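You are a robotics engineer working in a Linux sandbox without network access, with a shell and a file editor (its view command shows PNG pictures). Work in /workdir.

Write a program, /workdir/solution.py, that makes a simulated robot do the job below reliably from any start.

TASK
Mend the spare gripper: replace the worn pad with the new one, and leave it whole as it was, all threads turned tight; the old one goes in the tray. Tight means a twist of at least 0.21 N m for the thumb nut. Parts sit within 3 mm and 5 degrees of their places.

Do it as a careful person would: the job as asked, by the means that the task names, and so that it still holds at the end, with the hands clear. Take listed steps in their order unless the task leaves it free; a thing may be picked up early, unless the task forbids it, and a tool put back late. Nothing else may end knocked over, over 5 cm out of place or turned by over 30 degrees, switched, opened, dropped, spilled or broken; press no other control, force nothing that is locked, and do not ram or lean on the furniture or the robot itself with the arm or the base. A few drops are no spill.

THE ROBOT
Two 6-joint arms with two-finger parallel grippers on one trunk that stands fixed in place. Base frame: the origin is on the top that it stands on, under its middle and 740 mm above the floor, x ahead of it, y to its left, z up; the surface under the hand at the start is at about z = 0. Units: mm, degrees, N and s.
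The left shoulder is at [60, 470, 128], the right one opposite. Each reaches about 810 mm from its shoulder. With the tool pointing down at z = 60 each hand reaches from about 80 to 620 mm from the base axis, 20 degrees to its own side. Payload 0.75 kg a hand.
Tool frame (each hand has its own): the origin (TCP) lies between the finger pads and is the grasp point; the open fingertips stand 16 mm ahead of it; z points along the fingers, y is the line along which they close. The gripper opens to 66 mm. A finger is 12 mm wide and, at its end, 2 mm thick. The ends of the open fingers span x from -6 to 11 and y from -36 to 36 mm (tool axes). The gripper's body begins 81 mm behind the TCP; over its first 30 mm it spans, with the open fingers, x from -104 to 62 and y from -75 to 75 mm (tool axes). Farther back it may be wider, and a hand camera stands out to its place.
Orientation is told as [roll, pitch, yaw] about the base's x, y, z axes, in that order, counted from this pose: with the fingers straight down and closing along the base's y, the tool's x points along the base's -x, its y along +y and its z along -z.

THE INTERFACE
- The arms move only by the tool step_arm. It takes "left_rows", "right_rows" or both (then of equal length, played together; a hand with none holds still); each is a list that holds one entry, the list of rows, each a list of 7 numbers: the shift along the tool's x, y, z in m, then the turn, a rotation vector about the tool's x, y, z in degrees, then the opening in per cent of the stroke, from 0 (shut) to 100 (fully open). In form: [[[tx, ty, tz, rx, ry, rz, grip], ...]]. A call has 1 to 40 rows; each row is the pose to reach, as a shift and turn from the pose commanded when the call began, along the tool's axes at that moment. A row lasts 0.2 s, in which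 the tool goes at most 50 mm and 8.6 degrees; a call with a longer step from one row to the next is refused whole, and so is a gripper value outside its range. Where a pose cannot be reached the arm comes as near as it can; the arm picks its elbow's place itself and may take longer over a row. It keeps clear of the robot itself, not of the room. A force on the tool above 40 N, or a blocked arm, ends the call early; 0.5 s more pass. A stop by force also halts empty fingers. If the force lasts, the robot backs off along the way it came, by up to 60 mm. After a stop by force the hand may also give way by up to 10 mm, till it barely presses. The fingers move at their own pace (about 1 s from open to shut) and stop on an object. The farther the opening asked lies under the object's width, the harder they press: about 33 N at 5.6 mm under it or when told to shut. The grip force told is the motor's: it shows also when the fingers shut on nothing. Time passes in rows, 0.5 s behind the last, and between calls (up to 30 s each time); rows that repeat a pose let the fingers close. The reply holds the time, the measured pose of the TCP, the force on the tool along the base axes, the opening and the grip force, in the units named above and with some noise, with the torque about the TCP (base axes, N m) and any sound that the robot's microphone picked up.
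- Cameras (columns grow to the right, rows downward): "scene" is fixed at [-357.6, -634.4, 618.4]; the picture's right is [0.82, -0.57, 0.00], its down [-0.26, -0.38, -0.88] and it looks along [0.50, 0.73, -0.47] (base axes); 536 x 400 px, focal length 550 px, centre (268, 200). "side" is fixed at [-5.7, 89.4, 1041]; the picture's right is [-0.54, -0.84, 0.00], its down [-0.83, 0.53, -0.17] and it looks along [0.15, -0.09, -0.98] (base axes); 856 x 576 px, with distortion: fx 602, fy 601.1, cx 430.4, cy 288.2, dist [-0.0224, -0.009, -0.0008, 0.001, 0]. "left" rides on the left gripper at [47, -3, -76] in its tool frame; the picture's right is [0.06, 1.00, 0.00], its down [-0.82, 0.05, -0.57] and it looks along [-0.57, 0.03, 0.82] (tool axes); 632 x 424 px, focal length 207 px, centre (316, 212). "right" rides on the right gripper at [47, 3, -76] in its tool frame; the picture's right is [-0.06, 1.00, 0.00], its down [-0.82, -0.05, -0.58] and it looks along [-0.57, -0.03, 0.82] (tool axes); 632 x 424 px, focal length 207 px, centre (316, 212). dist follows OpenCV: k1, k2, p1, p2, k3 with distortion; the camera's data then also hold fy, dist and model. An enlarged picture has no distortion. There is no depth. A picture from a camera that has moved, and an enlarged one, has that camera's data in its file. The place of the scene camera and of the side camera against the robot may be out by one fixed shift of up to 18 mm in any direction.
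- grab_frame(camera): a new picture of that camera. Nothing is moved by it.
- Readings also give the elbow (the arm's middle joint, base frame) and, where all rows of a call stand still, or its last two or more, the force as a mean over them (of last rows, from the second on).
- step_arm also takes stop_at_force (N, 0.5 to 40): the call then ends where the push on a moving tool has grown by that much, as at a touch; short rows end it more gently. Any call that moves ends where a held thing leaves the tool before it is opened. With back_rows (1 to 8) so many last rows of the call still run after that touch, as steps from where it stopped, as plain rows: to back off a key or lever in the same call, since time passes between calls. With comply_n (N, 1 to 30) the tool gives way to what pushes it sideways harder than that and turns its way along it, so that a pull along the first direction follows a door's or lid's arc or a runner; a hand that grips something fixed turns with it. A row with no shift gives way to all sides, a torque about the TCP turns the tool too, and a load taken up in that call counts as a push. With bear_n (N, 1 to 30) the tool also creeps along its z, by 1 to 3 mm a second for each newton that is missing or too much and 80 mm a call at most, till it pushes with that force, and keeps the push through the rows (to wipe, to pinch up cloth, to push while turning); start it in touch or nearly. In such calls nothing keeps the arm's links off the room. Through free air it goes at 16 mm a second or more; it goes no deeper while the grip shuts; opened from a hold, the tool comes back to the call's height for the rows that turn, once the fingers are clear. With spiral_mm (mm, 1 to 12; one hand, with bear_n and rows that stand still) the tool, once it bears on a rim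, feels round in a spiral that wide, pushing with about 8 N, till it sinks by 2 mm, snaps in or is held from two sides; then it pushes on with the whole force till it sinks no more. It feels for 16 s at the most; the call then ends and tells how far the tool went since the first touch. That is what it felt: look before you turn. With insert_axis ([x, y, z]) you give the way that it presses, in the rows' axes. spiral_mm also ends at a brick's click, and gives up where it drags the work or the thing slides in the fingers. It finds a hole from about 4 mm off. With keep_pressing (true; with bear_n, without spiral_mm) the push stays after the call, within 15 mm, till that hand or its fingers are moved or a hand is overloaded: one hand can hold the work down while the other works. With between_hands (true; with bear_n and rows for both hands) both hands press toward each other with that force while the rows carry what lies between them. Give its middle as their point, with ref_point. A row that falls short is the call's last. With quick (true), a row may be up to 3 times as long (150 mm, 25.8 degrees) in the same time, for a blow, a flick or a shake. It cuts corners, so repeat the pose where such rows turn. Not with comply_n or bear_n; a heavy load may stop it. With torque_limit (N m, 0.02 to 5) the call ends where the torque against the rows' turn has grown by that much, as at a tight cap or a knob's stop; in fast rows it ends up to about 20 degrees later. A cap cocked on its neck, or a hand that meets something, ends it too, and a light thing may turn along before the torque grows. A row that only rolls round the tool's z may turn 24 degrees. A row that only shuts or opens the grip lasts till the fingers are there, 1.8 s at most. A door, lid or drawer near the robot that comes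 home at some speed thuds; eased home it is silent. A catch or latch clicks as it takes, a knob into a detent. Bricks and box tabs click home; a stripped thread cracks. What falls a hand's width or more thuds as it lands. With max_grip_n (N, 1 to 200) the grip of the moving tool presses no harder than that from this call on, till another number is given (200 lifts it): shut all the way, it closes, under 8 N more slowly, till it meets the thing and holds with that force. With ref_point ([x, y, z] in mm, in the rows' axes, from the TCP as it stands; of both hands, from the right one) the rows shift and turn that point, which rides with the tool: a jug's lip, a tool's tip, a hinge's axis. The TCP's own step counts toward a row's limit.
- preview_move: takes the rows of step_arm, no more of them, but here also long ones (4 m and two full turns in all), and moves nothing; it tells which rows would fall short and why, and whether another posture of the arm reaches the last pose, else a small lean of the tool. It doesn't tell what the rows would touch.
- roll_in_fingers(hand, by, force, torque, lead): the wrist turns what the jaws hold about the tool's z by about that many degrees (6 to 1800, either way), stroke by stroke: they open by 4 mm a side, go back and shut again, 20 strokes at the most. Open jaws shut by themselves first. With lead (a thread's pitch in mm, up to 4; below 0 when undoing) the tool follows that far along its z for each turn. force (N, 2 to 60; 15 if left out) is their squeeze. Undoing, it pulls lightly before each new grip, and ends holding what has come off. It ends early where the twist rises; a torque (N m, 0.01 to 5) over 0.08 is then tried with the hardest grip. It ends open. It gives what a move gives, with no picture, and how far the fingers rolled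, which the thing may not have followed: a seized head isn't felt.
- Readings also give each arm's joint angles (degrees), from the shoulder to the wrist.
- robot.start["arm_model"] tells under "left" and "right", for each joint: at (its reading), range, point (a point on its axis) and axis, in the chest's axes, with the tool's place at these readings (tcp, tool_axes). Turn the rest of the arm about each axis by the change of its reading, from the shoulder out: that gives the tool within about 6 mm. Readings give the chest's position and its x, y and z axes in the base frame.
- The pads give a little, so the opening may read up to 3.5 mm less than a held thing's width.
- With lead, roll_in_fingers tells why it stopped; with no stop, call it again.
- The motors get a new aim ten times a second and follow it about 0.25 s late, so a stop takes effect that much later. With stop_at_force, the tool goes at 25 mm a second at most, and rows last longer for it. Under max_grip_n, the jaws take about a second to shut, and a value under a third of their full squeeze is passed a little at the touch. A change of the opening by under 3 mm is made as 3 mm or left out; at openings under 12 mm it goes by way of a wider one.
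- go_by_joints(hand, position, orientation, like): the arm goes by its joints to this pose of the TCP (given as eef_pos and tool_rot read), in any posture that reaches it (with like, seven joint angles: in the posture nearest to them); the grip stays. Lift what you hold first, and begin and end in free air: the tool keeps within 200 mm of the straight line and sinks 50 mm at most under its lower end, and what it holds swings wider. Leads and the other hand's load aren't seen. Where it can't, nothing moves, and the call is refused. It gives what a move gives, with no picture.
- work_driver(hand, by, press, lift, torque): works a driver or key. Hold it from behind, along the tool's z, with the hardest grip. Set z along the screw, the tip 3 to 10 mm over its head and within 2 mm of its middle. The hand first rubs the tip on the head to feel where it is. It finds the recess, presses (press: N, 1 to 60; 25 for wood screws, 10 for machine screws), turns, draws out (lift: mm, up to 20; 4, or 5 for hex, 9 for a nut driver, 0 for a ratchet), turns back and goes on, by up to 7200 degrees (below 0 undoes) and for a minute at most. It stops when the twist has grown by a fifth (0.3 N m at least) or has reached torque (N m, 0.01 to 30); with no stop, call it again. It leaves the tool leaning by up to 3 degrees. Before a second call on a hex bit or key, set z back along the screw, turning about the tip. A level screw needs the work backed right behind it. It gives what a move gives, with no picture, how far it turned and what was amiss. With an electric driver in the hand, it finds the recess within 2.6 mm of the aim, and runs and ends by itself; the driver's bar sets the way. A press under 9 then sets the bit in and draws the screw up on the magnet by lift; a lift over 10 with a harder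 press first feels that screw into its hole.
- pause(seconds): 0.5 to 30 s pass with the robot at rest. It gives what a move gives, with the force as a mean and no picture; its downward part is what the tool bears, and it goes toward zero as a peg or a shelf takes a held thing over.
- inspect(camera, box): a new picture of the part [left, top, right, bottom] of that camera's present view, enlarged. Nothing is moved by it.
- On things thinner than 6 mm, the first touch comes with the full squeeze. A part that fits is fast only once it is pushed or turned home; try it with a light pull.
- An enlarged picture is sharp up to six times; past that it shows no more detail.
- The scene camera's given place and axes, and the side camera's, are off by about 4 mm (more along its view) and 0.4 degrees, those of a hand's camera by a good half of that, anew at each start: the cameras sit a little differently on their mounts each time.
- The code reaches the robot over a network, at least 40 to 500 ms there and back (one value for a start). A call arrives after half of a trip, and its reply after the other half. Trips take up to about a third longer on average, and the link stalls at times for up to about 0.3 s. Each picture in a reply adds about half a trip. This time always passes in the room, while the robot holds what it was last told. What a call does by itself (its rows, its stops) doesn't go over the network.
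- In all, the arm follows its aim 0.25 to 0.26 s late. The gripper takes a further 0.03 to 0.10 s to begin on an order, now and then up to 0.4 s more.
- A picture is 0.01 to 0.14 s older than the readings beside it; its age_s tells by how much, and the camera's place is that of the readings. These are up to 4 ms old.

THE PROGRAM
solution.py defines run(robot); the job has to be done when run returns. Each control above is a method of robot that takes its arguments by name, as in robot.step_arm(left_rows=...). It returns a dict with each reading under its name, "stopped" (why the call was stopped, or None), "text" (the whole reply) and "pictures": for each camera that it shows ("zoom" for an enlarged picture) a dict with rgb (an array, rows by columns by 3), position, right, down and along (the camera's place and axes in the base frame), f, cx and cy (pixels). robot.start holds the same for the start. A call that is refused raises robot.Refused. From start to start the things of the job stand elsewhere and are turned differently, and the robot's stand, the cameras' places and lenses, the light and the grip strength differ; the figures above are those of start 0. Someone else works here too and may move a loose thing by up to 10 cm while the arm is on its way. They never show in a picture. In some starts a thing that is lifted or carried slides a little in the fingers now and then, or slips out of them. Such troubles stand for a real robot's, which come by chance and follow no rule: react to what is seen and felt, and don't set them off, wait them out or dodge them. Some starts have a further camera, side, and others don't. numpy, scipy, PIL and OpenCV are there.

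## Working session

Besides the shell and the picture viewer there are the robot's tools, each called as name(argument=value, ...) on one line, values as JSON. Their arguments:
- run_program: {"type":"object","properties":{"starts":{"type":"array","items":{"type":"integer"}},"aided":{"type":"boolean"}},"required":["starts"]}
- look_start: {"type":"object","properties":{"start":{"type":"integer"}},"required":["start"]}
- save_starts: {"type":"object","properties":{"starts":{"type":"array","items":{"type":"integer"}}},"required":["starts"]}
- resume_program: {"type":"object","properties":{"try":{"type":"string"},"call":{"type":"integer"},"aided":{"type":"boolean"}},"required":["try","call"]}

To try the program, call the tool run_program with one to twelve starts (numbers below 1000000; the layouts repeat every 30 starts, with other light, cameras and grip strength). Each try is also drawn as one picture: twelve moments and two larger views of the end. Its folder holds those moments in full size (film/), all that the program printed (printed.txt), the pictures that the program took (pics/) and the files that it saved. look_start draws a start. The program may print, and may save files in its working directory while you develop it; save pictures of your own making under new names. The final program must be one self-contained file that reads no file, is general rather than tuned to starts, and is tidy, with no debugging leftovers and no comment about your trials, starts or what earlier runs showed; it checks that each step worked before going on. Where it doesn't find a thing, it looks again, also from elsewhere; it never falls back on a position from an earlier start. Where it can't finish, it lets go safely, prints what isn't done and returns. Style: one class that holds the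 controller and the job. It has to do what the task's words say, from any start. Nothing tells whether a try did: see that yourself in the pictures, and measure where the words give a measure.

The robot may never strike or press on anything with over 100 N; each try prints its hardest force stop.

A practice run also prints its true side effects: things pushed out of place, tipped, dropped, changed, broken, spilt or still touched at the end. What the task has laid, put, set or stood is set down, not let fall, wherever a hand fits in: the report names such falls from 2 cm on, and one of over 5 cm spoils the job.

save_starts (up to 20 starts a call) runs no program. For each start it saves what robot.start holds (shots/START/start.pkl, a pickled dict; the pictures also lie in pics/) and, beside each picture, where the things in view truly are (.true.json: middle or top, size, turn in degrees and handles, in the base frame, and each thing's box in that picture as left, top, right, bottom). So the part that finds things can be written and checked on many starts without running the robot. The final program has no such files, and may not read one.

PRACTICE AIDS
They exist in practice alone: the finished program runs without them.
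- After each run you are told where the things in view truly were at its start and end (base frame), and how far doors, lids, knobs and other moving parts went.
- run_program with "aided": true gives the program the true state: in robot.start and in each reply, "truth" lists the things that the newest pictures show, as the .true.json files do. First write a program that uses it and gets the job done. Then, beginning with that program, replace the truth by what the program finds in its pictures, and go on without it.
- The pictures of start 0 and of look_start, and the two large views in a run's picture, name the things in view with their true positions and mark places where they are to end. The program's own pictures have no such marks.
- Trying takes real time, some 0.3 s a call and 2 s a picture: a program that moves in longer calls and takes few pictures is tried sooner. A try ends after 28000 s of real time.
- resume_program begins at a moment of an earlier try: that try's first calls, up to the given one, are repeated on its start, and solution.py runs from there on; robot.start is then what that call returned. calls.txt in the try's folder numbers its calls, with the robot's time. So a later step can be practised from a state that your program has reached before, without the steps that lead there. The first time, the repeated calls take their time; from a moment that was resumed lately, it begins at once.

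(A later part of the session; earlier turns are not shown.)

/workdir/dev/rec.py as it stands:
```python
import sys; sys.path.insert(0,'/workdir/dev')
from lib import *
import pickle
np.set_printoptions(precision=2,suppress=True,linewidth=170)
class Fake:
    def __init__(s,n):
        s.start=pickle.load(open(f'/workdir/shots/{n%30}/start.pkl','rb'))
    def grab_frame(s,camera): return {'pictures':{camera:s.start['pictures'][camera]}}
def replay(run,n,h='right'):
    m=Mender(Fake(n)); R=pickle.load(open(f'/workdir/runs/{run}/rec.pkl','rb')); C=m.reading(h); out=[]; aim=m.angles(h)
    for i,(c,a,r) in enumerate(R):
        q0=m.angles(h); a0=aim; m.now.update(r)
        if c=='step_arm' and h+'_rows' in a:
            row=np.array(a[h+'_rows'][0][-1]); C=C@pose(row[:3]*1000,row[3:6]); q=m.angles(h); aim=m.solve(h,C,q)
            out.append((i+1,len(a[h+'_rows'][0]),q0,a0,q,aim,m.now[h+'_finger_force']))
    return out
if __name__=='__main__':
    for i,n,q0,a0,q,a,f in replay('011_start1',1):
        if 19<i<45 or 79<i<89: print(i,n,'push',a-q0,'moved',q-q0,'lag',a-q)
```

```bash
cd /workdir && cat src/c_arm.py src/d_see.py
```

```text
# ---------------------------------------------------------------- the controller and the job

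HANDS = ("left", "right")
JOINTS = [0, 1, 3, 4, 5, 6]
FRICTION = np.array([0.3, 0.5, 0.45, 0.1, 0.12, 0.35])    # about how far each joint stops short of its aim
ZERO_SPREAD = np.array([1.0, 1.5, 1.5, 2.5, 2.5, 2.5])    # about how far each joint's reading is off
SWEEP = 300                                               # the wrist's turn in one stroke
OUTLOOKS = {hand: [downward((x, side * y, z), side * yaw) for x, y, z, yaw in (
    (220, 340, 330, 0), (300, 180, 340, 0), (150, 190, 350, 0), (230, 130, 320, 0), (60, 260, 350, 0),
    (220, 130, 300, -90), (330, 330, 340, -90))] for hand, side in zip(HANDS, (1, -1))}


class Trouble(Exception):
    """A step did not work."""


class Mender:
    def __init__(self, robot):
        self.robot, self.now = robot, dict(robot.start)
        self.chest = pose(self.now["chest position"], Rotation.from_matrix(self.now["chest axes"]).as_matrix().T)
        self.model = self.now["arm_model"]
        self.zero = {hand: np.zeros(6) for hand in HANDS}
        self.lead = {hand: np.array([-FRICTION, FRICTION]) for hand in HANDS}
        self.aim = {hand: self.angles(hand) for hand in HANDS}
        self.opening = {hand: STROKE for hand in HANDS}
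        self.lens = self.now["pictures"]
        self.given_mount = {hand: inv(self.reading(hand)) @ camera_pose(self.lens[hand]) for hand in HANDS}
        self.mount, self.gauged, self.sightings = dict(self.given_mount), set(), []
        self.rig, self.leaflet, self.free = None, [], None
        self.on_rig, self.loose, self.held = ["worn pad", "keeper", "nut"], {}, {}

    def call(self, control, **arguments):
        reply = getattr(self.robot, control)(**arguments)
        self.now.update(reply)
        return reply

    # ------------------------------------------------------------ kinematics

    def forward(self, hand, angles):
        """The tool's pose at joint angles, and its shift and turn for a degree of each joint."""
        model, T, hinges = self.model[hand], self.chest, []
        for j, angle in zip(JOINTS, angles):
            axis, point = np.divide(model["axis"][j], np.linalg.norm(model["axis"][j])), np.array(model["point"][j])
            hinges.append((T[:3, :3] @ axis, apply(T, point)))
            T = T @ twist(np.r_[0, 0, 0, axis * (angle - model["at"][j])], point)
        T = T @ pose(model["tcp"], Rotation.from_matrix(model["tool_axes"]).as_matrix().T)
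        axes, points = np.array(hinges).transpose(1, 0, 2)
        return T, np.hstack([np.radians(np.cross(axes, T[:3, 3] - points)), axes]).T

    def solve(self, hand, goal, angles):
        """The joint angles near the given ones that put the tool at a pose, or None."""
        for _ in range(25):
            T, J = self.forward(hand, angles)
            miss = gap(goal, T)
            if np.abs(miss).max() < 2e-3:
                return angles
            step = np.linalg.lstsq(J, miss, rcond=None)[0]
            angles = angles + step / max(1, np.abs(step).max() / 25)
        return None

    def in_range(self, hand, angles, margin=2.0):
        if angles is None:
            return False
        low, high = np.array(self.model[hand]["range"])[JOINTS].T
        read = angles - self.zero[hand]
        return bool(((read > low + margin) & (read < high - margin)).all())

    def reading(self, hand):
        turn = Rotation.from_euler("xyz", self.now[hand + "_tool_rot"], degrees=True).as_matrix()
        return pose(self.now[hand + "_eef_pos"], turn) @ DOWN

    def angles(self, hand, reading=None):
        """The joint angles as read, to more digits than the reply gives."""
        rough = np.array(self.now[hand + "_joint angles"])[JOINTS]
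        fine = self.solve(hand, self.reading(hand) if reading is None else reading, rough)
        return rough if fine is None else fine

    def tool(self, hand):
        """The true pose of the tool."""
        return self.forward(hand, self.angles(hand) + self.zero[hand])[0]

    def path(self, hand, angles, goal, pace):
        """True joint angles along the straight way to a pose, at most pace mm apart; None if it is out of reach."""
        start = self.forward(hand, angles)[0]
        turn = goal[:3, :3] @ start[:3, :3].T
        yaw = np.degrees(np.arctan2(turn[1, 0] - turn[0, 1], turn[0, 0] + turn[1, 1]))
        shift, lean = goal[:3, 3] - start[:3, 3], rotvec(level((0, 0, 0), -yaw)[:3, :3] @ turn)
        for yaw in (yaw, yaw - np.copysign(360, yaw)):
            count = int(1.5 * max(np.linalg.norm(shift) / pace, np.linalg.norm([*lean, yaw]) / 7.5)) + 1
            path = [angles]
            for t in np.arange(1, count + 1) / count:
                t = t * t * (3 - 2 * t)
                T = level(start[:3, 3] + t * shift, t * yaw) @ pose(turn=t * lean) @ pose(turn=start[:3, :3])
                path.append(self.solve(hand, T, path[-1]))
                if not self.in_range(hand, path[-1], 0.5):
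                    break
            else:
        return None

    # ------------------------------------------------------------ moving

    def play(self, hand, aims, **options):
        """Send joint aims as rows; returns why the call was stopped, or None."""
        aims = list(aims)
        while aims:
            back, rows = inv(self.forward(hand, self.aim[hand])[0]), []
            while aims and len(rows) < 40 and not (rows and np.linalg.norm(rows[-1][3:6]) > 150):
                self.aim[hand] = aims.pop(0)
                step = back @ self.forward(hand, self.aim[hand])[0]
                rows.append([*step[:3, 3] / 1000, *rotvec(step), 100 * self.opening[hand] / STROKE])
            stopped = self.send(hand, rows, **options)
            if stopped:
                return stopped
        return None

    def send(self, hand, rows, **options):
        stopped = self.call("step_arm", **{hand + "_rows": [np.array(rows, float).tolist()]}, **options)["stopped"]
        if stopped:
            self.take_up(hand)
        return stopped

    def take_up(self, hand):
        """Go on from where the robot's own routine or stop has left the arm."""
        self.aim[hand] = self.angles(hand)
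        self.lead[hand] -= self.lead[hand].mean(axis=0)

    def follow(self, hand, path, **options):
        """Run through true joint angles, aiming beyond them by what each joint's friction takes."""
        back, ahead = self.lead[hand]
        ways = np.clip(np.diff(path, axis=0) * (len(path) - 1) / 0.05, -1, 1)
        for k in np.flatnonzero(~ways.any(axis=1)):
            ways[k] = ways[max(k - 1, 0)]
        aims = list(path[1:] - self.zero[hand] + (ahead + back) / 2 + ways * (ahead - back) / 2)
        return self.play(hand, aims + aims[-1:], **options), ways[-1]

    def run_free(self, hand, path):
        """Follow a path through free air, and learn from where the joints come to rest."""
        stopped, way = self.follow(hand, path)
        if stopped:
            raise Trouble(f"the {hand} arm was stopped: {stopped}")
        short = np.clip(path[-1] - self.zero[hand] - self.angles(hand), -0.5, 0.5)
        self.lead[hand] += short * abs(way) * (0.4 + 0.2 * np.array([-way, way]))

    def way_to(self, hand, goal, pace):
        path = self.path(hand, self.angles(hand) + self.zero[hand], goal, pace)
        if path is None:
            raise Trouble(f"the {hand} hand cannot reach {goal[:3, 3].round()}")
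        return path

    def move(self, hand, goal, pace=40.0):
        self.run_free(hand, self.way_to(hand, goal, pace))

    def settle(self, hand, goal, point=TIP, side=0.6, height=1.2, lean=0.9):
        """Bring a point of the tool close to its goal; the wrist, which sticks least, does the fine part."""
        for _ in range(8):
            angles = self.angles(hand) + self.zero[hand]
            T, J = self.forward(hand, angles)
            J[:3] += np.radians(np.cross(J[3:].T, T[:3, :3] @ point)).T
            miss = gap(goal @ pose(point), T @ pose(point))
            if np.hypot(*miss[:2]) < side and abs(miss[2]) < height and np.abs(miss[3:]).max() < lean:
                return
            step = np.r_[0, 0, 0, np.linalg.solve(J[[0, 1, 5], 3:], miss[[0, 1, 5]])]
            rest = miss - J @ step
            if abs(rest[2]) > height or np.abs(rest[3:]).max() > 0.9 * lean:
                step = np.linalg.solve(J, miss)
                step[:3] *= abs(step[:3]) > 0.12
                step[3:] = np.linalg.solve(J[[0, 1, 5], 3:], (miss - J[:, :3] @ step[:3])[[0, 1, 5]])
            step[3:] *= abs(step[3:]) > (0.18 * side, 0.18 * side, 0.4 * lean)
            # A joint cannot make a very small step, so the wrist first goes a little the other way.
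            run_up = np.r_[0, 0, 0, -np.sign(step[3:]) * np.maximum(0.6 - abs(step[3:]), 0)] * (abs(step) < 0.35)
            self.run_free(hand, angles + np.array([0 * step, run_up, run_up, step] if run_up.any() else [0 * step, step]))

    def bearing(self, hand):
        """The upward force on the tool."""
        return self.now[hand + "_wrist_force"][2]

    def lower(self, hand, goal, force, beyond=5.0):
        """Go down to a pose, and on by at most beyond mm until the tool bears down with a force.

        Returns how far above the pose the tool has stopped.
        """
        stopped, _ = self.follow(hand, self.way_to(hand, goal, 4), stop_at_force=15)
        for _ in range(int(beyond / 1.25)):
            if stopped or self.bearing(hand) > force:
                break
            deeper = raised(self.forward(hand, self.aim[hand])[0], -1.25)
            stopped = self.play(hand, [self.solve(hand, deeper, self.aim[hand])])
        return self.tool(hand)[2, 3] - goal[2, 3]

    def roll(self, hand, by, step=24, **options):
        """Turn the tool about its own axis, clockwise as seen from above."""
        count = int(np.ceil(abs(by) / step))
        self.aim[hand] = self.aim[hand] + np.r_[np.zeros(5), by * self.roll_sign(hand)]
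        return self.send(hand, [[0, 0, 0, 0, 0, by * k / count, 100 * self.opening[hand] / STROKE]
                                for k in range(1, count + 1)], **options)

    def roll_sign(self, hand):
        return np.sign(np.dot(self.model[hand]["axis"][6], self.model[hand]["tool_axes"][2]))

    def set_fingers(self, hand, opening, **options):
        self.opening[hand] = opening
        self.play(hand, [self.aim[hand]] * 2, **options)
        return self.now[hand + "_opening"]

    # ------------------------------------------------------------ looking

    def hand_view(self, hand, picture):
        """A hand camera's picture as a view, with the camera at its true pose."""
        angles = self.angles(hand, camera_pose(picture) @ inv(self.given_mount[hand]))
        return self.posed(dict(picture, hand=hand, angles=angles, fingers=finger_shape(self.now[hand + "_opening"])))

    def posed(self, view):
        tool = self.forward(view["hand"], view["angles"] + self.zero[view["hand"]])[0]
        return dict(view, tool=tool, pose=tool @ self.mount[view["hand"]], mask=moved(view["fingers"], tool))

    def look(self, hand):
        return self.hand_view(hand, self.call("grab_frame", camera=hand)["pictures"][hand])

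    def zoom(self, hand, solids, margin=10.0):
        """An enlarged view of solids, with a margin in mm around them."""
        view = dict(self.lens[hand], pose=self.tool(hand) @ self.mount[hand])
        corners = np.vstack([s["corners"] for s in solids])
        pixels, size = project(view, corners), np.array(view["rgb"].shape[1::-1])
        depth = max(apply(inv(view["pose"]), corners)[:, 2].mean(), 50)
        half = size / 2 * np.clip(((np.ptp(pixels, axis=0) + 2 * margin * view["f"] / depth) / size).max(), 1 / 6, 1)
        middle = np.clip((pixels.min(axis=0) + pixels.max(axis=0)) / 2, half, size - half)
        frame = [int(round(edge)) for edge in (*(middle - half), *(middle + half))]
        return self.hand_view(hand, self.call("inspect", camera=hand, box=frame)["pictures"]["zoom"])

    def gauge_camera(self, hand):
        """Find where the camera really sits on the hand, from the open fingertips."""
        tips = fingertip_shape(self.now[hand + "_opening"])
        view = dict(self.zoom(hand, moved(tips, self.tool(hand))), mask=[])
        tool, share = fit([view], tips, view["tool"], TABLE, (3, 3, 3, 0.01, 0.01, 0.01), TIP, 5)
        if share > 0.85:
            self.mount[hand] = inv(tool) @ view["pose"]
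            self.gauged.add(hand)

    def gauge_joints(self, view, rig):
        """Find by how much the joints' readings are off, from this and all earlier sightings of the spare gripper."""
        def unpack(x):
            return dict(zip(HANDS, x[:12].reshape(2, 6))), level((*x[12:14], 0), x[14])

        def misses(x):
            zero, frame = unpack(x)
            seen = [gap(self.forward(hand, angles + zero[hand])[0] @ T @ pose(JAW_MIDDLE), frame @ pose(JAW_MIDDLE))
                    / np.repeat([1, 0.25], 3) / (0.3 + np.linalg.norm(apply(T, JAW_MIDDLE)) / 150)
                    for hand, angles, T in self.sightings]
            return np.concatenate([*seen, x[:6] / ZERO_SPREAD, x[6:12] / ZERO_SPREAD])

        self.sightings.append((view["hand"], view["angles"], inv(view["tool"]) @ rig))
        first = np.r_[self.zero["left"], self.zero["right"], rig[:2, 3], yaw_of(rig)]
        self.zero, self.rig = unpack(least_squares(misses, first, loss="soft_l1", f_scale=2.0).x)

    def find_rig(self, view):
        """The spare gripper's pose in a wide view, told by its two brass nuts and its one orange pad; or None."""
        nuts = [place for place, _ in patches(view, colour_mask(view, "brass"), 112, *PARTS["nut"]["area"])]
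        orange, best = colour_mask(view, "orange"), (0.6, None)
        for worn, sound in itertools.permutations(nuts, 2):
            way = sound - worn
            guess = level((*(worn + sound)[:2] / 2, 0), np.degrees(np.arctan2(-way[0], way[1]))) @ pose((0, -SPAN / 2, 0))
            pads = [silhouette(view, moved(seated(["new pad"]), T)) for T in (guess, guess @ OTHER_JAW)]
            worn_share, sound_share = ((orange & pad).sum() / max(pad.sum(), 1) for pad in pads)
            if abs(np.linalg.norm(way) - SPAN) < 35 and sound_share > worn_share + 0.2:
                rig, share = fit([view], rig_shape(self.on_rig), guess, TABLE, (15, 15, 15, 3, 3, 3), (0, SPAN / 2, 110), 12)
                best = max(best, (share, rig), key=lambda found: found[0])
        return best[1]

    def sight_rig(self, hand, doubt=1.0):
        """The spare gripper's pose as this hand sees it now, with the wide and the close view that show it."""
        shape, others = rig_shape(self.on_rig), TABLE + self.leaflet + self.loose_shapes()
        for doubt in (doubt, 4.0):
            views = [self.with_load(self.look(hand))]
            rig, share = fit(views, shape, self.rig, others, doubt * np.repeat([4, 1], 3), JAW_MIDDLE, 6 * doubt)
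            if share > 0.6:
                views.append(self.with_load(self.zoom(hand, moved(JAW + seated(("nut", "new pad")), rig), 15)))
                rig, share = fit(views, shape, rig, others, np.repeat([2, 0.7], 3), JAW_MIDDLE, 2)
                if share > 0.6:
                    return rig, views
        raise Trouble("the spare gripper is not to be seen")

    def with_load(self, view):
        """The view with what the hand holds counted as standing in front of the lens."""
        if view["hand"] not in self.held:
            return view
        name, in_hand = self.held[view["hand"]]
        return dict(view, mask=view["mask"] + moved(PARTS[name]["shape"], view["tool"] @ in_hand))

    def find(self, view, name):
        """A loose thing's rough pose on the table from a wide view, or None."""
        part, rig = PARTS[name], moved(rig_shape(self.on_rig), self.rig)
        alike = [s for s in rig if s["paint"] == PAINT[part["colour"]]]
        taken = cv2.dilate(silhouette(view, alike).astype(np.uint8), np.ones((7, 7), np.uint8)) > 0
        best = (0.6, None)
        for place, patch in patches(view, colour_mask(view, part["colour"]) & ~taken, part["middle"][2], *part["area"]):
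            if abs(place[1]) < 560 and clearance(place[None], ROBOT + rig + self.leaflet) > 0:
                eye = view["pose"][:3, 3]
                hiding = [s for s in rig if clearance(np.linspace(eye, place, 30), [s]) < 25]
                turns = [level((0, 0, 0), yaw) for yaw in range(0, 360, 360 if name == "nut" else 12)]
                best = max(best, match_patch(view, part, patch, place, turns, hiding)[0], key=lambda found: found[0])
        return best[1]

    def sight(self, hand, name):
        """A loose thing's pose as this hand sees it now, or None."""
        part, others = PARTS[name], TABLE + self.obstacles(name)
        T = self.find(self.with_load(self.look(hand)), name)
        if T is None or name == "tray":
            return T
        view = self.with_load(self.zoom(hand, moved(part["shape"], T), 14))
        best = (0.6, None)
        for guess in [T] if name == "nut" else [T, T @ twist(np.r_[0, 0, 0, 0, 0, 180], np.array(part["middle"]))]:
            T, share = fit([view], part["shape"], guess, others, (6, 6, 1.5, 0.3, 0.3, 10), part["middle"], 7)
            best = max(best, (share * self.covers(view, name, T), T), key=lambda found: found[0])
        return best[1]

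    def covers(self, view, name, T):
        """How well a part at a pose accounts for its colour in the picture (0 to 1)."""
        shown = silhouette(view, moved(PARTS[name]["shape"], T))
        near = cv2.dilate(shown.astype(np.uint8), np.ones((41, 41), np.uint8)) > 0
        free = near & ~silhouette(view, view["mask"])
        return overlap(shown & free, colour_mask(view, PARTS[name]["colour"]) & free)

    def sight_held(self, hand):
        """Measure how the part sits in the fingers."""
        name, in_hand = self.held[hand]
        part, pinched = PARTS[name], np.abs(in_hand[1, :3]) > 0.7
        view = self.zoom(hand, moved(part["shape"], self.tool(hand) @ in_hand))
        spread = np.r_[np.where(pinched, 0.6, 3), np.where(pinched, 5, 1.5)]
        for reach in (3, 9):
            T, share = fit([view], part["shape"], view["tool"] @ in_hand, TABLE + self.obstacles(), spread * reach / 3,
                           apply(inv(in_hand), TIP), reach)
            if share > 0.6:
                self.held[hand] = name, inv(view["tool"]) @ T
                return
        raise Trouble(f"the {name} does not sit in the fingers as it should")

    def find_leaflet(self, views):
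        """The leaflet's board, from where its white meets the table."""
        white = np.any([on_ground(view, colour_mask(view, "white"), GROUND) for view in views], axis=0)
        white &= (GROUND[:, 0] > self.rig[0, 3] + 55) & (GROUND[:, 0] < 620)
        white = cv2.morphologyEx(white.reshape(GROUND_SHAPE).astype(np.uint8), cv2.MORPH_OPEN, np.ones((2, 2), np.uint8))
        points, best = GROUND[white.ravel() > 0], (12, [])
        for yaw in range(-40, 41, 2) if len(points) else ():
            ahead, aside = apply(level((0, 0, 0), -yaw), points).T[:2]
            foot = np.sort(ahead)[min(3, len(ahead) - 1)]
            edge = aside[ahead < foot + 20]
            edge = max((edge[(edge >= end) & (edge < end + 430)] for end in edge), key=len)
            board = level((0, 0, 0), yaw) @ pose((foot - 8, (edge.min() + edge.max()) / 2, 0))
            best = max(best, (len(edge), moved(LEAFLET, board)), key=lambda found: found[0])
        return best[1]

    def loose_shapes(self, *but):
        return [s for name, T in self.loose.items() if name not in but for s in moved(PARTS[name]["shape"], T)]

    def obstacles(self, *but):
        """All that stands on the table, except the named parts."""
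        on_rig = [name for name in self.on_rig if name not in but]
        return ROBOT + self.leaflet + moved(rig_shape(on_rig), self.rig) + self.loose_shapes(*but)
```

```bash
cd /workdir && cat src/e_plan.py src/f_job.py dev/wrap.py dev/t5.py dev/n3.py
```

```text
    # ------------------------------------------------------------ planning

    def outward(self, hand, T):
        """The level direction from the shoulder to a pose."""
        way = (T[:3, 3] - apply(self.chest, self.model[hand]["point"][1])) * (1, 1, 0)
        return way / np.linalg.norm(way)

    def reaches(self, hand, goal):
        way = self.outward(hand, goal)
        angles = np.array([np.degrees(np.arctan2(way[1], way[0])) * self.model[hand]["axis"][0][2], 10, 90, 0, 80, 0])
        T, J = self.forward(hand, angles)
        angles[5] = (yaw_of(goal) - yaw_of(T)) * np.sign(J[5, 5])
        angles = self.solve(hand, goal, angles)
        if angles is None:
            return False
        angles[5] = (angles[5] + 180) % 360 - 180
        return angles[2] > 20 and self.in_range(hand, angles, 4.0)

    def aloft(self, hand, T, height):
        """The pose straight above T at a height, leaning outward as far as the arm's reach asks; or None."""
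        T = at_height(T, max(height, T[2, 3]))
        axis = np.cross(self.outward(hand, T), (0, 0, 1))
        poses = (twist(np.r_[0, 0, 0, axis * lean], apply(T, TIP)) @ T for lean in range(0, 41, 5))
        return next((T for T in poses if self.reaches(hand, T)), None)

    def bulk(self, hand):
        """Points on the hand and on what it holds, in the tool frame."""
        points = hand_points(self.now[hand + "_opening"])
        if hand in self.held:
            name, in_hand = self.held[hand]
            points = np.vstack([points, *(s["samples"][::8] for s in moved(PARTS[name]["shape"], in_hand))])
        return points

    def travel(self, hand, goal):
        """Go to a pose by a way that keeps clear of everything known."""
        angles, here = self.angles(hand) + self.zero[hand], self.tool(hand)
        points, solids = self.bulk(hand), TABLE + self.obstacles() if self.rig is not None else ROBOT
        margin = min(15, *(clearance(apply(T, points), solids) - 3 for T in (here, goal)))
        routes = [[goal]]
        for height, detour in itertools.product((190, 230, 290, 340), (False, True)):
            up, over = self.aloft(hand, here, height), self.aloft(hand, goal, height)
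            front = pose((210, (here[1, 3] + goal[1, 3]) / 2, height), goal[:3, :3])
            routes.append([up, self.aloft(hand, front, height), over, goal] if detour else [up, over, goal])
        for route in routes:
            path = [angles]
            for stop in route:
                leg = None if stop is None else self.path(hand, path[-1], stop, 40)
                if leg is None or min(clearance(apply(self.forward(hand, q)[0], points), solids) for q in leg) < margin:
                    break
                path += list(leg[1:]) if np.abs(leg[-1] - leg[0]).max() > 0.05 else []
            else:
                return self.run_free(hand, np.array(path)) if len(path) > 1 else None
        raise Trouble(f"the {hand} hand has no clear way to {goal[:3, 3].round()}")

    def room(self, hand, name, T, hold):
        """The room in mm that the open hand has when it grips a part at T; below zero where it cannot."""
        points = apply(T @ hold, hand_points(finger_gap(name, hold) + 16))
        if points[:, 2].min() < 1.5 or points[apply(inv(T @ hold), points)[:, 2] < -20, 2].min() < 12:
            return -1.0
        room = clearance(points, self.obstacles(name))
        return room if room < 0 or all(self.reaches(hand, raised(T @ hold, z)) for z in (0, 25)) else -1.0

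    def spots(self, name, radius):
        """Places on the table that were seen to be bare all round."""
        disc = cv2.getStructuringElement(cv2.MORPH_ELLIPSE, (2 * (radius // 10) + 1,) * 2)
        bare = cv2.erode(self.free.reshape(GROUND_SHAPE).astype(np.uint8), disc, borderValue=0).ravel() > 0
        solids = self.obstacles(name)
        return [p for p in GROUND[bare] if p[0] % 20 == p[1] % 20 == 0 and clearance(p[None] + (0, 0, 5), solids) > radius]

    def parking(self, hand):
        """A place to set the held part down for a while."""
        name, in_hand = self.held[hand]
        hold, wish = inv(in_hand), apply(self.rig, (-110, -90, 0))
        best = (8, None)
        for spot in sorted(self.spots(name, 50), key=lambda p: np.linalg.norm(p - wish))[:80]:
            for yaw in (0, 90, -90, 180):
                T = level(spot, yaw + 90 - yaw_of(hold))
                best = max(best, (self.room(hand, name, T, hold), T), key=lambda found: found[0])
                if best[0] > 30:
                    return T
        if best[1] is None:
            raise Trouble(f"there is no room on the table for the {name}")
        return best[1]

    # ------------------------------------------------------------ handling

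    def take(self, hand, name, T, hold, lift):
        """From above it, grip the part that was just seen at T, and lift it."""
        goal, width = T @ hold, finger_gap(name, hold)
        above = (inv(goal) @ self.tool(hand))[2, 3]
        self.opening[hand] = width + 16
        self.move(hand, goal @ pose((0, 0, above + 2)), 10)
        if self.follow(hand, self.way_to(hand, goal, 5), stop_at_force=15)[0]:
            raise Trouble(f"the fingers met something on their way to the {name}")
        self.settle(hand, goal, side=0.9)
        self.grip(hand, name, inv(self.tool(hand)) @ T)
        self.lift(hand, lift)
        self.sight_held(hand)

    def grip(self, hand, name, in_hand):
        width = finger_gap(name, inv(in_hand))
        if not width - 4.5 < self.set_fingers(hand, 0) < width + 2:
            self.set_fingers(hand, width + 16)
            raise Trouble(f"the fingers did not close on the {name}")
        in_hand[1, 3] -= apply(in_hand, np.multiply(PARTS[name]["hold"], (0, 0, 1)))[1]
        self.held[hand] = name, in_hand
        self.loose.pop(name, None)
        self.on_rig = [other for other in self.on_rig if other != name]

    def lift(self, hand, height):
        T = self.tool(hand)
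        self.move(hand, self.aloft(hand, T, T[2, 3] + height), 6)

    def release(self, hand):
        name, in_hand = self.held.pop(hand)
        self.set_fingers(hand, finger_gap(name, inv(in_hand)) + 14)

    def set_down(self, hand, T):
        """From above it, set the held part down at a pose."""
        name = self.held[hand][0]
        self.sight_held(hand)
        goal = T @ inv(self.held[hand][1])
        self.move(hand, raised(goal, 7), 12)
        self.lower(hand, raised(goal, 1), 3.5, 9)
        self.loose[name] = at_height(self.tool(hand) @ self.held[hand][1], T[2, 3])
        self.release(hand)
        self.lift(hand, 50)

    def park(self, hand):
        T = self.parking(hand)
        self.travel(hand, raised(T @ inv(self.held[hand][1]), 70))
        self.set_down(hand, T)

    # ------------------------------------------------------------ the job

    def survey(self):
        """Look the table over, and gauge the cameras and arms on the way."""
        views = []
        for hand in HANDS:
            self.move(hand, raised(self.tool(hand), max(0, 290 - self.tool(hand)[2, 3])))
            self.go_home(hand)
        for hand in ("right", "left"):
            for k, outlook in enumerate(OUTLOOKS[hand]):
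                sighted = any(sighting[0] == hand for sighting in self.sightings)
                if k > 2 and sighted and hand in self.gauged:
                    break
                self.travel(hand, outlook)
                if hand not in self.gauged:
                    self.gauge_camera(hand)
                views.append(self.look(hand))
                rig = self.find_rig(views[-1]) if hand in self.gauged else None
                if rig is not None:
                    self.gauge_joints(views[-1], rig)
            self.go_home(hand)
        if len({sighting[0] for sighting in self.sightings}) < 2:
            raise Trouble("the spare gripper was not found")
        views = [self.posed(view) for view in views]
        self.leaflet = self.find_leaflet(views)
        self.free = np.any([on_ground(view, colour_mask(view, "table"), GROUND) for view in views], axis=0)
        for name in ("tray", "new pad"):
            self.note(name, views)

    def note(self, name, views):
        """Remember a thing's place from the view that shows it from nearest."""
        found = [(np.linalg.norm(view["pose"][:3, 3] - T[:3, 3]), T) for view in views
                 for T in [self.find(view, name)] if T is not None]
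        if found:
            self.loose[name] = min(found, key=lambda sighting: sighting[0])[1]
        return bool(found)

    def go_home(self, hand):
        self.travel(hand, OUTLOOKS[hand][0])

    def visit_rig(self, hand, place):
        """Bring the tool to a pose in the spare gripper's frame and sight that from there."""
        self.travel(hand, self.rig @ place)
        rig, views = self.sight_rig(hand)
        self.gauge_joints(views[-1], rig)
        return self.posed(views[-1])["tool"] @ inv(views[-1]["tool"]) @ rig

    def undo_nut(self, hand):
        hold = pose(PARTS["nut"]["seat"]) @ grasp("nut")
        self.opening[hand] = 44
        self.visit_rig(hand, downward((-20, 20, 200), 50))
        rig = self.visit_rig(hand, raised(hold, 25))
        self.move(hand, rig @ hold, 5)
        for stroke in range(14):
            self.wind_back(hand, 1)
            rise = min(stroke * SWEEP / 360 * PITCH, THREAD)
            self.settle(hand, rig @ downward((0, 0, hold[2, 3] + rise), yaw_of(inv(rig) @ self.tool(hand))), side=1.5)
            if not 26 < self.set_fingers(hand, 0) < 32:
                raise Trouble("the fingers did not close on the nut")
            in_hand = inv(self.tool(hand)) @ rig @ pose((0, 0, PARTS["nut"]["seat"][2] + rise))
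            self.roll(hand, -SWEEP)
            if rise > THREAD - 3 and self.comes_free(hand):
                self.grip(hand, "nut", in_hand)
                self.lift(hand, 30)
                return
            self.set_fingers(hand, 42)
        raise Trouble("the nut does not come off")

    def wind_back(self, hand, way):
        """Roll the open hand to where a full stroke begins."""
        self.roll(hand, way * SWEEP / 2 - self.aim[hand][5] * self.roll_sign(hand))

    def comes_free(self, hand):
        """Pull lightly on what is gripped, and tell whether it follows."""
        aim, T = self.aim[hand], self.tool(hand)
        self.follow(hand, self.way_to(hand, raised(T, 4), 4))
        if self.bearing(hand) > -5 and self.tool(hand)[2, 3] > T[2, 3] + 1:
            return True
        self.play(hand, [aim])
        return False

    def take_off(self, hand, name):
        seat, hold = pose(PARTS[name]["seat"]), grasp(name)
        self.opening[hand] = PARTS[name]["width"] + 16
        rig = self.visit_rig(hand, at_height(seat @ hold, 146))
        self.take(hand, name, rig @ seat, hold, 40)

    def discard(self, hand):
        hold = inv(self.held[hand][1])
        self.travel(hand, level(self.loose["tray"][:3, 3] + (0, 50, 150), 90 - yaw_of(hold)) @ hold)
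        self.loose["tray"] = self.sight(hand, "tray")
        T = level(self.loose["tray"][:3, 3] + (0, 0, 4), 90 - yaw_of(hold))
        self.travel(hand, raised(T @ hold, 60))
        self.set_down(hand, T)


# ================================================================ development wrapper
import builtins, pickle, time
np.set_printoptions(precision=2, suppress=True, linewidth=170)
T0 = time.time()
_LOG = open('log.txt', 'w')
def log(*a): builtins.print(*a, file=_LOG, flush=True)
class Dev(Mender):
    def __init__(self, robot):
        self.rec = []; self.npic = 0; self.ncall = 0
        super().__init__(robot)
    def call(self, control, **arguments):
        r = super().call(control, **arguments)
        self.ncall += 1
        self.rec.append((control, arguments, {k: v for k, v in r.items() if k != 'pictures'}))
        return r
    def show(self, hand, tag=''):
        r = self.now
        T = self.tool(hand)
        log(tag, 'c', self.ncall, 't', r['time'], 'tool', T[:3, 3], 'yaw %.1f' % yaw_of(T), 'lag', self.aim[hand] - self.angles(hand), 'F', r[hand + '_wrist_force'], r[hand + '_moment'], 'g', r[hand + '_opening'], r[hand + '_finger_force'], r['stopped'])
    def truth(self, name, pick=min):
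        return pick([t for t in self.now['truth'] if t['name'] == name], key=lambda t: t['centre'][1])
    def checkpoint(self, name):
        d = {k: v for k, v in self.__dict__.items() if k not in ('robot', 'rec')}
        pickle.dump(d, open('cp_%s_%d.pkl' % (name, self.ncall), 'wb')); log('=== checkpoint', name, self.ncall, 't', self.now['time'], 'real %.0f' % (time.time() - T0))
    @classmethod
    def restore(cls, robot, path):
        m = cls.__new__(cls); m.__dict__.update(pickle.load(open(path, 'rb'))); m.robot = robot; m.rec = []; m.now.update(robot.start); return m
    def settle(self, hand, goal, point=TIP, **kw):
        n = self.ncall; super().settle(hand, goal, point, **kw)
        log('  settle', self.ncall - n, gap(goal @ pose(point), self.tool(hand) @ pose(point)))
    def lower(self, hand, goal, force, *a, **kw):
        n = self.ncall; r = super().lower(hand, goal, force, *a, **kw)
        log('  lower', self.ncall - n, 'above %.1f' % r, gap(goal, self.tool(hand)), 'F', self.now[hand + '_wrist_force'], self.now['stopped']); return r
    def sight_held(self, hand):
        super().sight_held(hand); n, T = self.held[hand]
        log('  held', n, apply(inv(T), TIP), 'tool z in part', T[2, :3], 'open', self.now[hand + '_opening']); self.tr(n, self.tool(hand) @ T)
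    def tr(self, n, T):
        if 'truth' not in self.now: return
        c = apply(T, {'nut': (0, 0, 9), 'keeper': (0, 6, 5), 'tray': (0, 0, 15)}.get(n, (0, -6.5, 26)))
        L = [t for t in self.now['truth'] if t['name'] == {'nut': 'thumb nut', 'keeper': 'pad keeper'}.get(n, n) and 'centre' in t]
        if L:
            t = min(L, key=lambda t: np.linalg.norm(t['centre'] - c))
            log('     truth', n, t['centre'], t['yaw'], t['tilt'], 'mine-true', c - t['centre'], 'yaw %.1f tilt %.1f' % ((yaw_of(T) - 90 - t['yaw'] + 180) % 360 - 180, tilt_of(T)))
    def gauge_joints(self, view, rig):
        super().gauge_joints(view, rig); log('  zero', view['hand'], self.zero[view['hand']], 'rig', self.rig[:2, 3], '%.2f' % yaw_of(self.rig))
    def send(self, hand, rows, **kw):
        r = super().send(hand, rows, **kw)
        if r: log('  STOP', self.ncall, r, self.now[hand + '_wrist_force'])
        if 'heard' in self.now['text'] or 'sound' in self.now['text']: log('  SOUND', self.ncall, self.now['text'][-200:])
        return r
    def save(self):
        pickle.dump(self.rec, open('rec.pkl', 'wb'))


_fit = fit
NF = [0]
def fit(views, solids, guess, others, spread, centre, reach):
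    T, share = _fit(views, solids, guess, others, spread, centre, reach)
    NF[0] += 1
    ims = []
    for v in views:
        im = np.ascontiguousarray(np.clip((v['rgb'][:, :, ::-1] / 255.) ** 0.75 * 280, 0, 255).astype(np.uint8))
        for TT, col in ((guess, (0, 0, 255)), (T, (0, 255, 0))):
            P, n, st = outline(v, moved(solids, TT), others)
            for u in project(v, P) if len(P) else []: cv2.circle(im, (int((u[0] - .5) * 8), int((u[1] - .5) * 8)), 4, col, -1, cv2.LINE_AA, 3)
        cv2.putText(im, '%d %.2f' % (NF[0], share), (4, 16), 0, .5, (0, 255, 255))
        ims.append(cv2.resize(im, (632, 424)) if im.shape[:2] != (424, 632) else im)
    cv2.imwrite('fit%03d.jpg' % NF[0], np.hstack(ims), [1, 88])
    c = pose(centre)
    log('  fit', NF[0], 'share %.2f' % share, 'moved', gap(T @ c, guess @ c), 'at', T[:3, 3], 'yaw %.1f tilt %.1f' % (yaw_of(T), tilt_of(T)))
    return T, share
def run(robot):
    m = Dev(robot); h = 'right'
    try:
        m.survey(); m.checkpoint('survey')
        log(m.gauged, {k: v[:3, 3] for k, v in m.mount.items()}); [m.tr(n, T) for n, T in m.loose.items()]; log(m.leaflet[0]['corners'][[0, 3]], list(m.loose))
        cv2.imwrite('free.png', cv2.resize(m.free.reshape(GROUND_SHAPE)[::-1, ::-1].astype(np.uint8) * 255, None, fx=5, fy=5, interpolation=0))
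        m.undo_nut(h); m.checkpoint('undone')
        m.park(h); m.checkpoint('nutdown')
        m.take_off(h, 'keeper'); m.park(h); m.checkpoint('keeperdown')
        m.take_off(h, 'worn pad'); m.discard(h); m.checkpoint('discarded')
        m.opening[h] = 66
        for k, (p, yaw) in enumerate((((0, 20, 140), 90), ((0, 40, 140), -90), ((-10, 10, 135), 0), ((0, 65, 150), 90))):
            m.travel(h, m.rig @ downward(p, yaw)); m.sight_rig(h)
            v = m.zoom(h, moved(JAW, m.rig), 6); w = m.look(h); pickle.dump((v, w, m.rig), open('jaw%d.pkl' % k, 'wb')); cv2.imwrite('jaw%d.png' % k, v['rgb'][:, :, ::-1])
        m.checkpoint('seen')
    finally: m.save()
from rec import *
import glob
def load(path,n):
    m=Mender.__new__(Mender); m.__dict__.update(pickle.load(open(path,'rb'))); return m
if __name__=='__main__':
  m=load(glob.glob('../runs/012_start2/cp_seen*')[0],2); h='right'
  S=[(a,T) for hh,a,T in m.sightings if hh==h]
  for k in range(4):
    v,w,rig=pickle.load(open(f'../runs/012_start2/jaw{k}.pkl','rb'))
    T,sh=fit([w,v],rig_shape([]),rig,TABLE,np.repeat([4,1],3),JAW_MIDDLE,6); S.append((v['angles'],inv(v['tool'])@T))
  print(m.given_mount[h][:3,3],m.mount[h][:3,3])
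  for free in ([0,0,0,0,0,0],[1,1,1,0,0,0],[1,1,1,1,1,1]):
    def res(x,show=False):
        M=m.mount[h]; C=M@pose(turn=x[12:15])@inv(M); C=pose(x[9:12])@C
        r=[gap(m.forward(h,a+x[:6])[0]@C@T@pose(JAW_MIDDLE),level((*x[6:8],0),x[8])@pose(JAW_MIDDLE)) for a,T in S]
        if show: print(np.array(r)); return
        return np.concatenate([*(np.array(r)/np.repeat([1,.25],3)),x[:6]/ZERO_SPREAD,x[9:]/(np.array(free)*np.repeat([5,1],3)+1e-3)])
    x=least_squares(res,np.r_[m.zero[h],m.rig[:2,3],0,np.zeros(6)]).x; print(x); res(x,True)
```

View /workdir/start0/pics/000_scene.png

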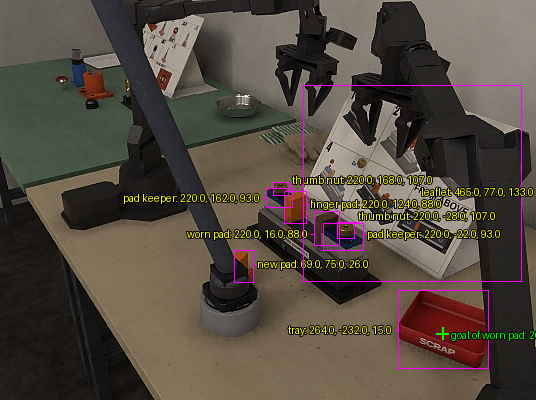

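```bash
cd /workdir && ls runs/012_start2 && cat dev/rec.py mont.py && python mont.py /tmp/jaw.png 2 900 runs/012_start2/jaw0.png runs/012_start2/jaw1.png runs/012_start2/jaw2.png runs/012_start2/jaw3.png && cat runs/012_start2/log.txt | cut -c1-220 | head -150
```

```text
calls.txt
cp_discarded_120.pkl
cp_keeperdown_96.pkl
cp_nutdown_80.pkl
cp_seen_141.pkl
cp_survey_20.pkl
cp_undone_73.pkl
film
film.png
fit001.jpg
fit002.jpg
fit003.jpg
fit004.jpg
fit005.jpg
fit006.jpg
fit007.jpg
fit008.jpg
fit009.jpg
fit010.jpg
fit011.jpg
fit012.jpg
fit013.jpg
fit014.jpg
fit015.jpg
fit016.jpg
fit017.jpg
fit018.jpg
fit019.jpg
fit020.jpg
fit021.jpg
fit022.jpg
fit023.jpg
fit024.jpg
fit025.jpg
fit026.jpg
fit027.jpg
free.png
jaw0.pkl
jaw0.png
jaw1.pkl
jaw1.png
jaw2.pkl
jaw2.png
jaw3.pkl
jaw3.png
log.txt
pics
printed.txt
rec.pkl
solution.py
import sys; sys.path.insert(0,'/workdir/dev')
from lib import *
import pickle
np.set_printoptions(precision=2,suppress=True,linewidth=170)
class Fake:
    def __init__(s,n):
        s.start=pickle.load(open(f'/workdir/shots/{n%30}/start.pkl','rb'))
    def grab_frame(s,camera): return {'pictures':{camera:s.start['pictures'][camera]}}
def replay(run,n,h='right'):
    m=Mender(Fake(n)); R=pickle.load(open(f'/workdir/runs/{run}/rec.pkl','rb')); C=m.reading(h); out=[]; aim=m.angles(h)
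    for i,(c,a,r) in enumerate(R):
        q0=m.angles(h); a0=aim; m.now.update(r)
        if c=='step_arm' and h+'_rows' in a:
            row=np.array(a[h+'_rows'][0][-1]); C=C@pose(row[:3]*1000,row[3:6]); q=m.angles(h); aim=m.solve(h,C,q)
            out.append((i+1,len(a[h+'_rows'][0]),q0,a0,q,aim,m.now[h+'_finger_force']))
    return out
if __name__=='__main__':
    for i,n,q0,a0,q,a,f in replay('011_start1',1):
        if 19<i<45 or 79<i<89: print(i,n,'push',a-q0,'moved',q-q0,'lag',a-q)
import cv2,sys,numpy as np
# mont.py out cols width files...
out,cols,w=sys.argv[1],int(sys.argv[2]),int(sys.argv[3])
ims=[cv2.imread(f) for f in sys.argv[4:]]
h=max(int(i.shape[0]*w/i.shape[1]) for i in ims)
o=[]
for f,i in zip(sys.argv[4:],ims):
    r=cv2.resize(i,(w,int(i.shape[0]*w/i.shape[1])),interpolation=cv2.INTER_AREA if w<i.shape[1] else cv2.INTER_CUBIC)
    c=np.zeros((h,w,3),np.uint8); c[:r.shape[0]]=r
    cv2.putText(c,f.split('/')[-1][:-4],(4,16),0,0.55,(0,255,255),1); o.append(c)
while len(o)%cols: o.append(np.zeros((h,w,3),np.uint8))
cv2.imwrite(out,np.vstack([np.hstack(o[i:i+cols]) for i in range(0,len(o),cols)]))
  fit 1 share 1.00 moved [-2.34  0.4  -2.54  0.   -0.   -0.  ] at [ 216.92 -341.06  326.04] yaw 0.1 tilt 179.6
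  fit 2 share 0.85 moved [  1.65  13.78 -17.65  -4.21   1.3   -0.37] at [273.25 -57.19 -10.07] yaw -1.7 tilt 4.4
  zero right [ 0.   -0.   -0.29  1.66 -3.56  0.04] rig [283.43 -19.98] -1.17
  fit 3 share 0.98 moved [-2.94  0.85 -1.6   0.    0.   -0.  ] at [216.74 340.8  328.25] yaw 0.3 tilt 179.9
  fit 4 share 0.84 moved [ 1.21 -4.76 -4.26  0.57  0.67  0.39] at [281.61 -24.06  -5.26] yaw 2.3 tilt 0.9
  zero left [-0.01 -0.67 -0.09 -0.2   0.11 -1.24] rig [276.34 -24.34] 1.00
  fit 5 share 0.94 moved [ 0.11  0.92  2.73  0.34 -0.09  0.14] at [273.87 -24.99   2.15] yaw 1.1 tilt 0.4
  zero left [-0.38 -0.35 -0.04 -0.07 -0.36 -1.9 ] rig [276.12 -26.52] 0.72
=== checkpoint survey 20 t 26.1 real 32
{'right', 'left'} {'left': array([ 43.84,  -3.57, -77.22]), 'right': array([ 45.49,   2.88, -78.55])}
     truth tray [151.0, -179.0, 15.0] -89.0 0 mine-true [20.11 -0.33  0.  ] yaw 95.0 tilt 0.0
     truth new pad [135.0, 52.0, 26.0] -46.0 0 mine-true [4.11 0.38 0.  ] yaw 4.0 tilt 0.0
[[ 376.01 -231.29    0.  ]
 [ 390.81  192.45    0.  ]] ['tray', 'new pad']
  fit 6 share 0.88 moved [ 1.52  2.01 -0.06 -0.17 -0.48 -0.09] at [278.34 -24.78   0.04] yaw 0.6 tilt 0.5
  fit 7 share 0.84 moved [ 0.17  0.11 -0.06 -0.1   0.04  0.02] at [278.45 -24.83   0.04] yaw 0.6 tilt 0.5
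  zero right [ 0.03 -0.73  0.45  1.99 -3.24 -1.35] rig [274.67 -24.06] 0.33
  fit 8 share 0.94 moved [-0.49  0.53 -0.35 -0.12  0.08 -0.16] at [273.96 -23.73  -0.29] yaw 0.2 tilt 0.1
  fit 9 share 0.92 moved [-0.01 -0.12 -0.21  0.13  0.   -0.03] at [273.94 -23.65  -0.57] yaw 0.1 tilt 0.1
  zero right [ 0.03 -0.81  0.51  1.94 -3.25 -1.43] rig [274.41 -24.09] 0.29
  settle 3 [-0.73 -0.89  0.53 -0.23  0.05  0.11]
  settle 1 [ 0.32 -0.28 -0.52 -0.57 -0.68  0.04]
  settle 0 [-1.41  0.48 -0.5  -0.67 -0.78  0.  ]
  settle 1 [-0.61 -0.37 -0.63 -0.23  0.01  0.15]
  settle 1 [ 0.4   1.19 -0.15  0.7  -0.26 -0.01]
  settle 0 [-0.95  0.87 -0.22  0.29 -0.2  -0.  ]
  settle 1 [-0.58  0.93  0.37  0.52 -0.52  0.31]
  settle 1 [-0.83  0.37 -0.24 -0.1  -0.34  0.09]
=== checkpoint undone 73 t 126.8 real 153
  fit 10 share 0.52 moved [-2.37  0.11  1.41  0.09  0.76  0.02] at [ 275.23 -158.62   73.85] yaw -95.3 tilt 1.0
  fit 11 share 0.93 moved [-4.35  0.28 -0.95 -1.39 -1.6  -0.01] at [ 273.67 -158.71   71.42] yaw -95.3 tilt 1.8
  held nut [-0.29  6.24 10.76] tool z in part [-0.02 -0.03 -1.  ] open 28.4
     truth nut [271.0, -161.0, 81.0] 102.0 0 mine-true [ 4.31  1.64 -0.75] yaw 72.7 tilt 2.0
  lower 2 above -1.1 [-0.   -0.06  1.13 -0.15  0.07  0.13] F [-0.8, 0.4, 5.0] None
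=== checkpoint nutdown 80 t 139.4 real 169
  fit 12 share 0.93 moved [ 0.13  0.37  0.15 -0.19  0.04 -0.03] at [274.45 -24.02   0.25] yaw 0.3 tilt 0.2
  fit 13 share 0.92 moved [-0.07  0.03 -0.04 -0.03  0.02 -0.03] at [274.34 -24.03   0.23] yaw 0.2 tilt 0.2
  zero right [ 0.   -0.83  0.56  1.95 -3.36 -1.53] rig [274.73 -23.71] 0.34
  settle 0 [-0.58 -0.04 -1.    0.37  0.23 -0.03]
  fit 14 share 0.95 moved [-0.   -1.44 -0.59 -0.51 -0.16 -0.16] at [275.6  -22.98 126.11] yaw 0.7 tilt 0.9
  held keeper [0.01 7.47 5.11] tool z in part [ 0.  0. -1.] open 35.3
     truth keeper [271.0, -22.0, 132.0] -90.0 0 mine-true [ 4.93  3.71 -1.34] yaw 0.6 tilt 1.0
  fit 15 share 0.95 moved [ 0.02 -0.05  0.15 -0.49  0.03  0.  ] at [ 300.19 -237.91   73.8 ] yaw 0.3 tilt 0.4
  held keeper [-0.    7.53  4.95] tool z in part [ 0.    0.01 -1.  ] open 35.3
     truth keeper [295.0, -237.0, 79.0] -90.0 1 mine-true [ 5.91  3.67 -0.59] yaw 0.2 tilt 0.6
  lower 3 above -0.8 [-0.05 -0.17  0.78 -0.21  0.06  0.23] F [-0.9, -1.9, 8.4] None
=== checkpoint keeperdown 96 t 169.9 real 210
  fit 16 share 0.88 moved [ 0.68  1.15 -0.26  0.02  0.01  0.16] at [275.48 -22.52  -0.27] yaw 0.5 tilt 0.0
  fit 17 share 0.86 moved [ 0.02 -0.02 -0.02 -0.04  0.01 -0.01] at [275.47 -22.61  -0.28] yaw 0.5 tilt 0.0
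  zero right [ 0.05 -0.54  0.04  1.94 -3.13 -1.4 ] rig [275.   -22.29] 0.30
  settle 6 [-0.23 -0.05 -0.36  0.09 -0.   -0.2 ]
  fit 18 share 0.79 moved [ 0.01 -1.91  0.44  0.04 -0.25  0.11] at [274.73  28.19  98.9 ] yaw 0.7 tilt 0.1
  held worn pad [ 0.01  1.96 29.92] tool z in part [-0. -0. -1.] open 38.9
     truth worn pad [270.0, 16.0, 124.0] -90.0 0 mine-true [5.45 4.26 0.77] yaw 0.6 tilt 0.2
  fit 19 share 0.92 moved [-0.02 -0.11 -0.03 -0.29  0.05 -0.02] at [ 158.42 -175.65   65.48] yaw -0.1 tilt 0.8
  held worn pad [ 0.03  2.06 29.95] tool z in part [-0.  0. -1.] open 38.9
     truth worn pad [152.0, -186.0, 92.0] -90.0 1 mine-true [ 6.82  2.31 -1.36] yaw -0.2 tilt 0.7
  lower 3 above -1.5 [-0.96  0.01  1.5  -0.08  0.07  0.07] F [-1.2, 0.4, 6.8] None
=== checkpoint discarded 120 t 207.8 real 253
  fit 20 share 0.88 moved [-0.14 -0.36  0.32  0.17 -0.04 -0.07] at [274.9  -22.39   0.23] yaw 0.2 tilt 0.2
  fit 21 share 0.88 moved [ 0.04  0.15  0.07 -0.06  0.02  0.01] at [274.9  -22.34   0.33] yaw 0.2 tilt 0.1
  fit 22 share 0.79 moved [-1.21 -4.01 -0.03 -0.09  0.06  0.04] at [273.72 -26.45   0.02] yaw 0.3 tilt 0.1
  fit 23 share 0.80 moved [ 0.24 -0.37 -0.15  0.07  0.18  0.02] at [273.69 -26.7   -0.17] yaw 0.4 tilt 0.2
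  fit 24 share 0.86 moved [ 1.53 -3.    0.04  0.21 -0.09 -0.05] at [276.65 -24.96  -0.07] yaw 0.2 tilt 0.2
  fit 25 share 0.81 moved [ 0.1   0.16 -0.13 -0.14  0.04  0.01] at [276.69 -25.02  -0.12] yaw 0.3 tilt 0.1
  fit 26 share 0.84 moved [ 0.42  1.79  0.24 -0.22 -0.09  0.19] at [275.66 -20.85   0.36] yaw 0.5 tilt 0.2
  fit 27 share 0.83 moved [ 0.06 -0.52  0.14  0.1   0.01  0.03] at [275.72 -21.22   0.45] yaw 0.5 tilt 0.1
=== checkpoint seen 141 t 234.1 real 293
```

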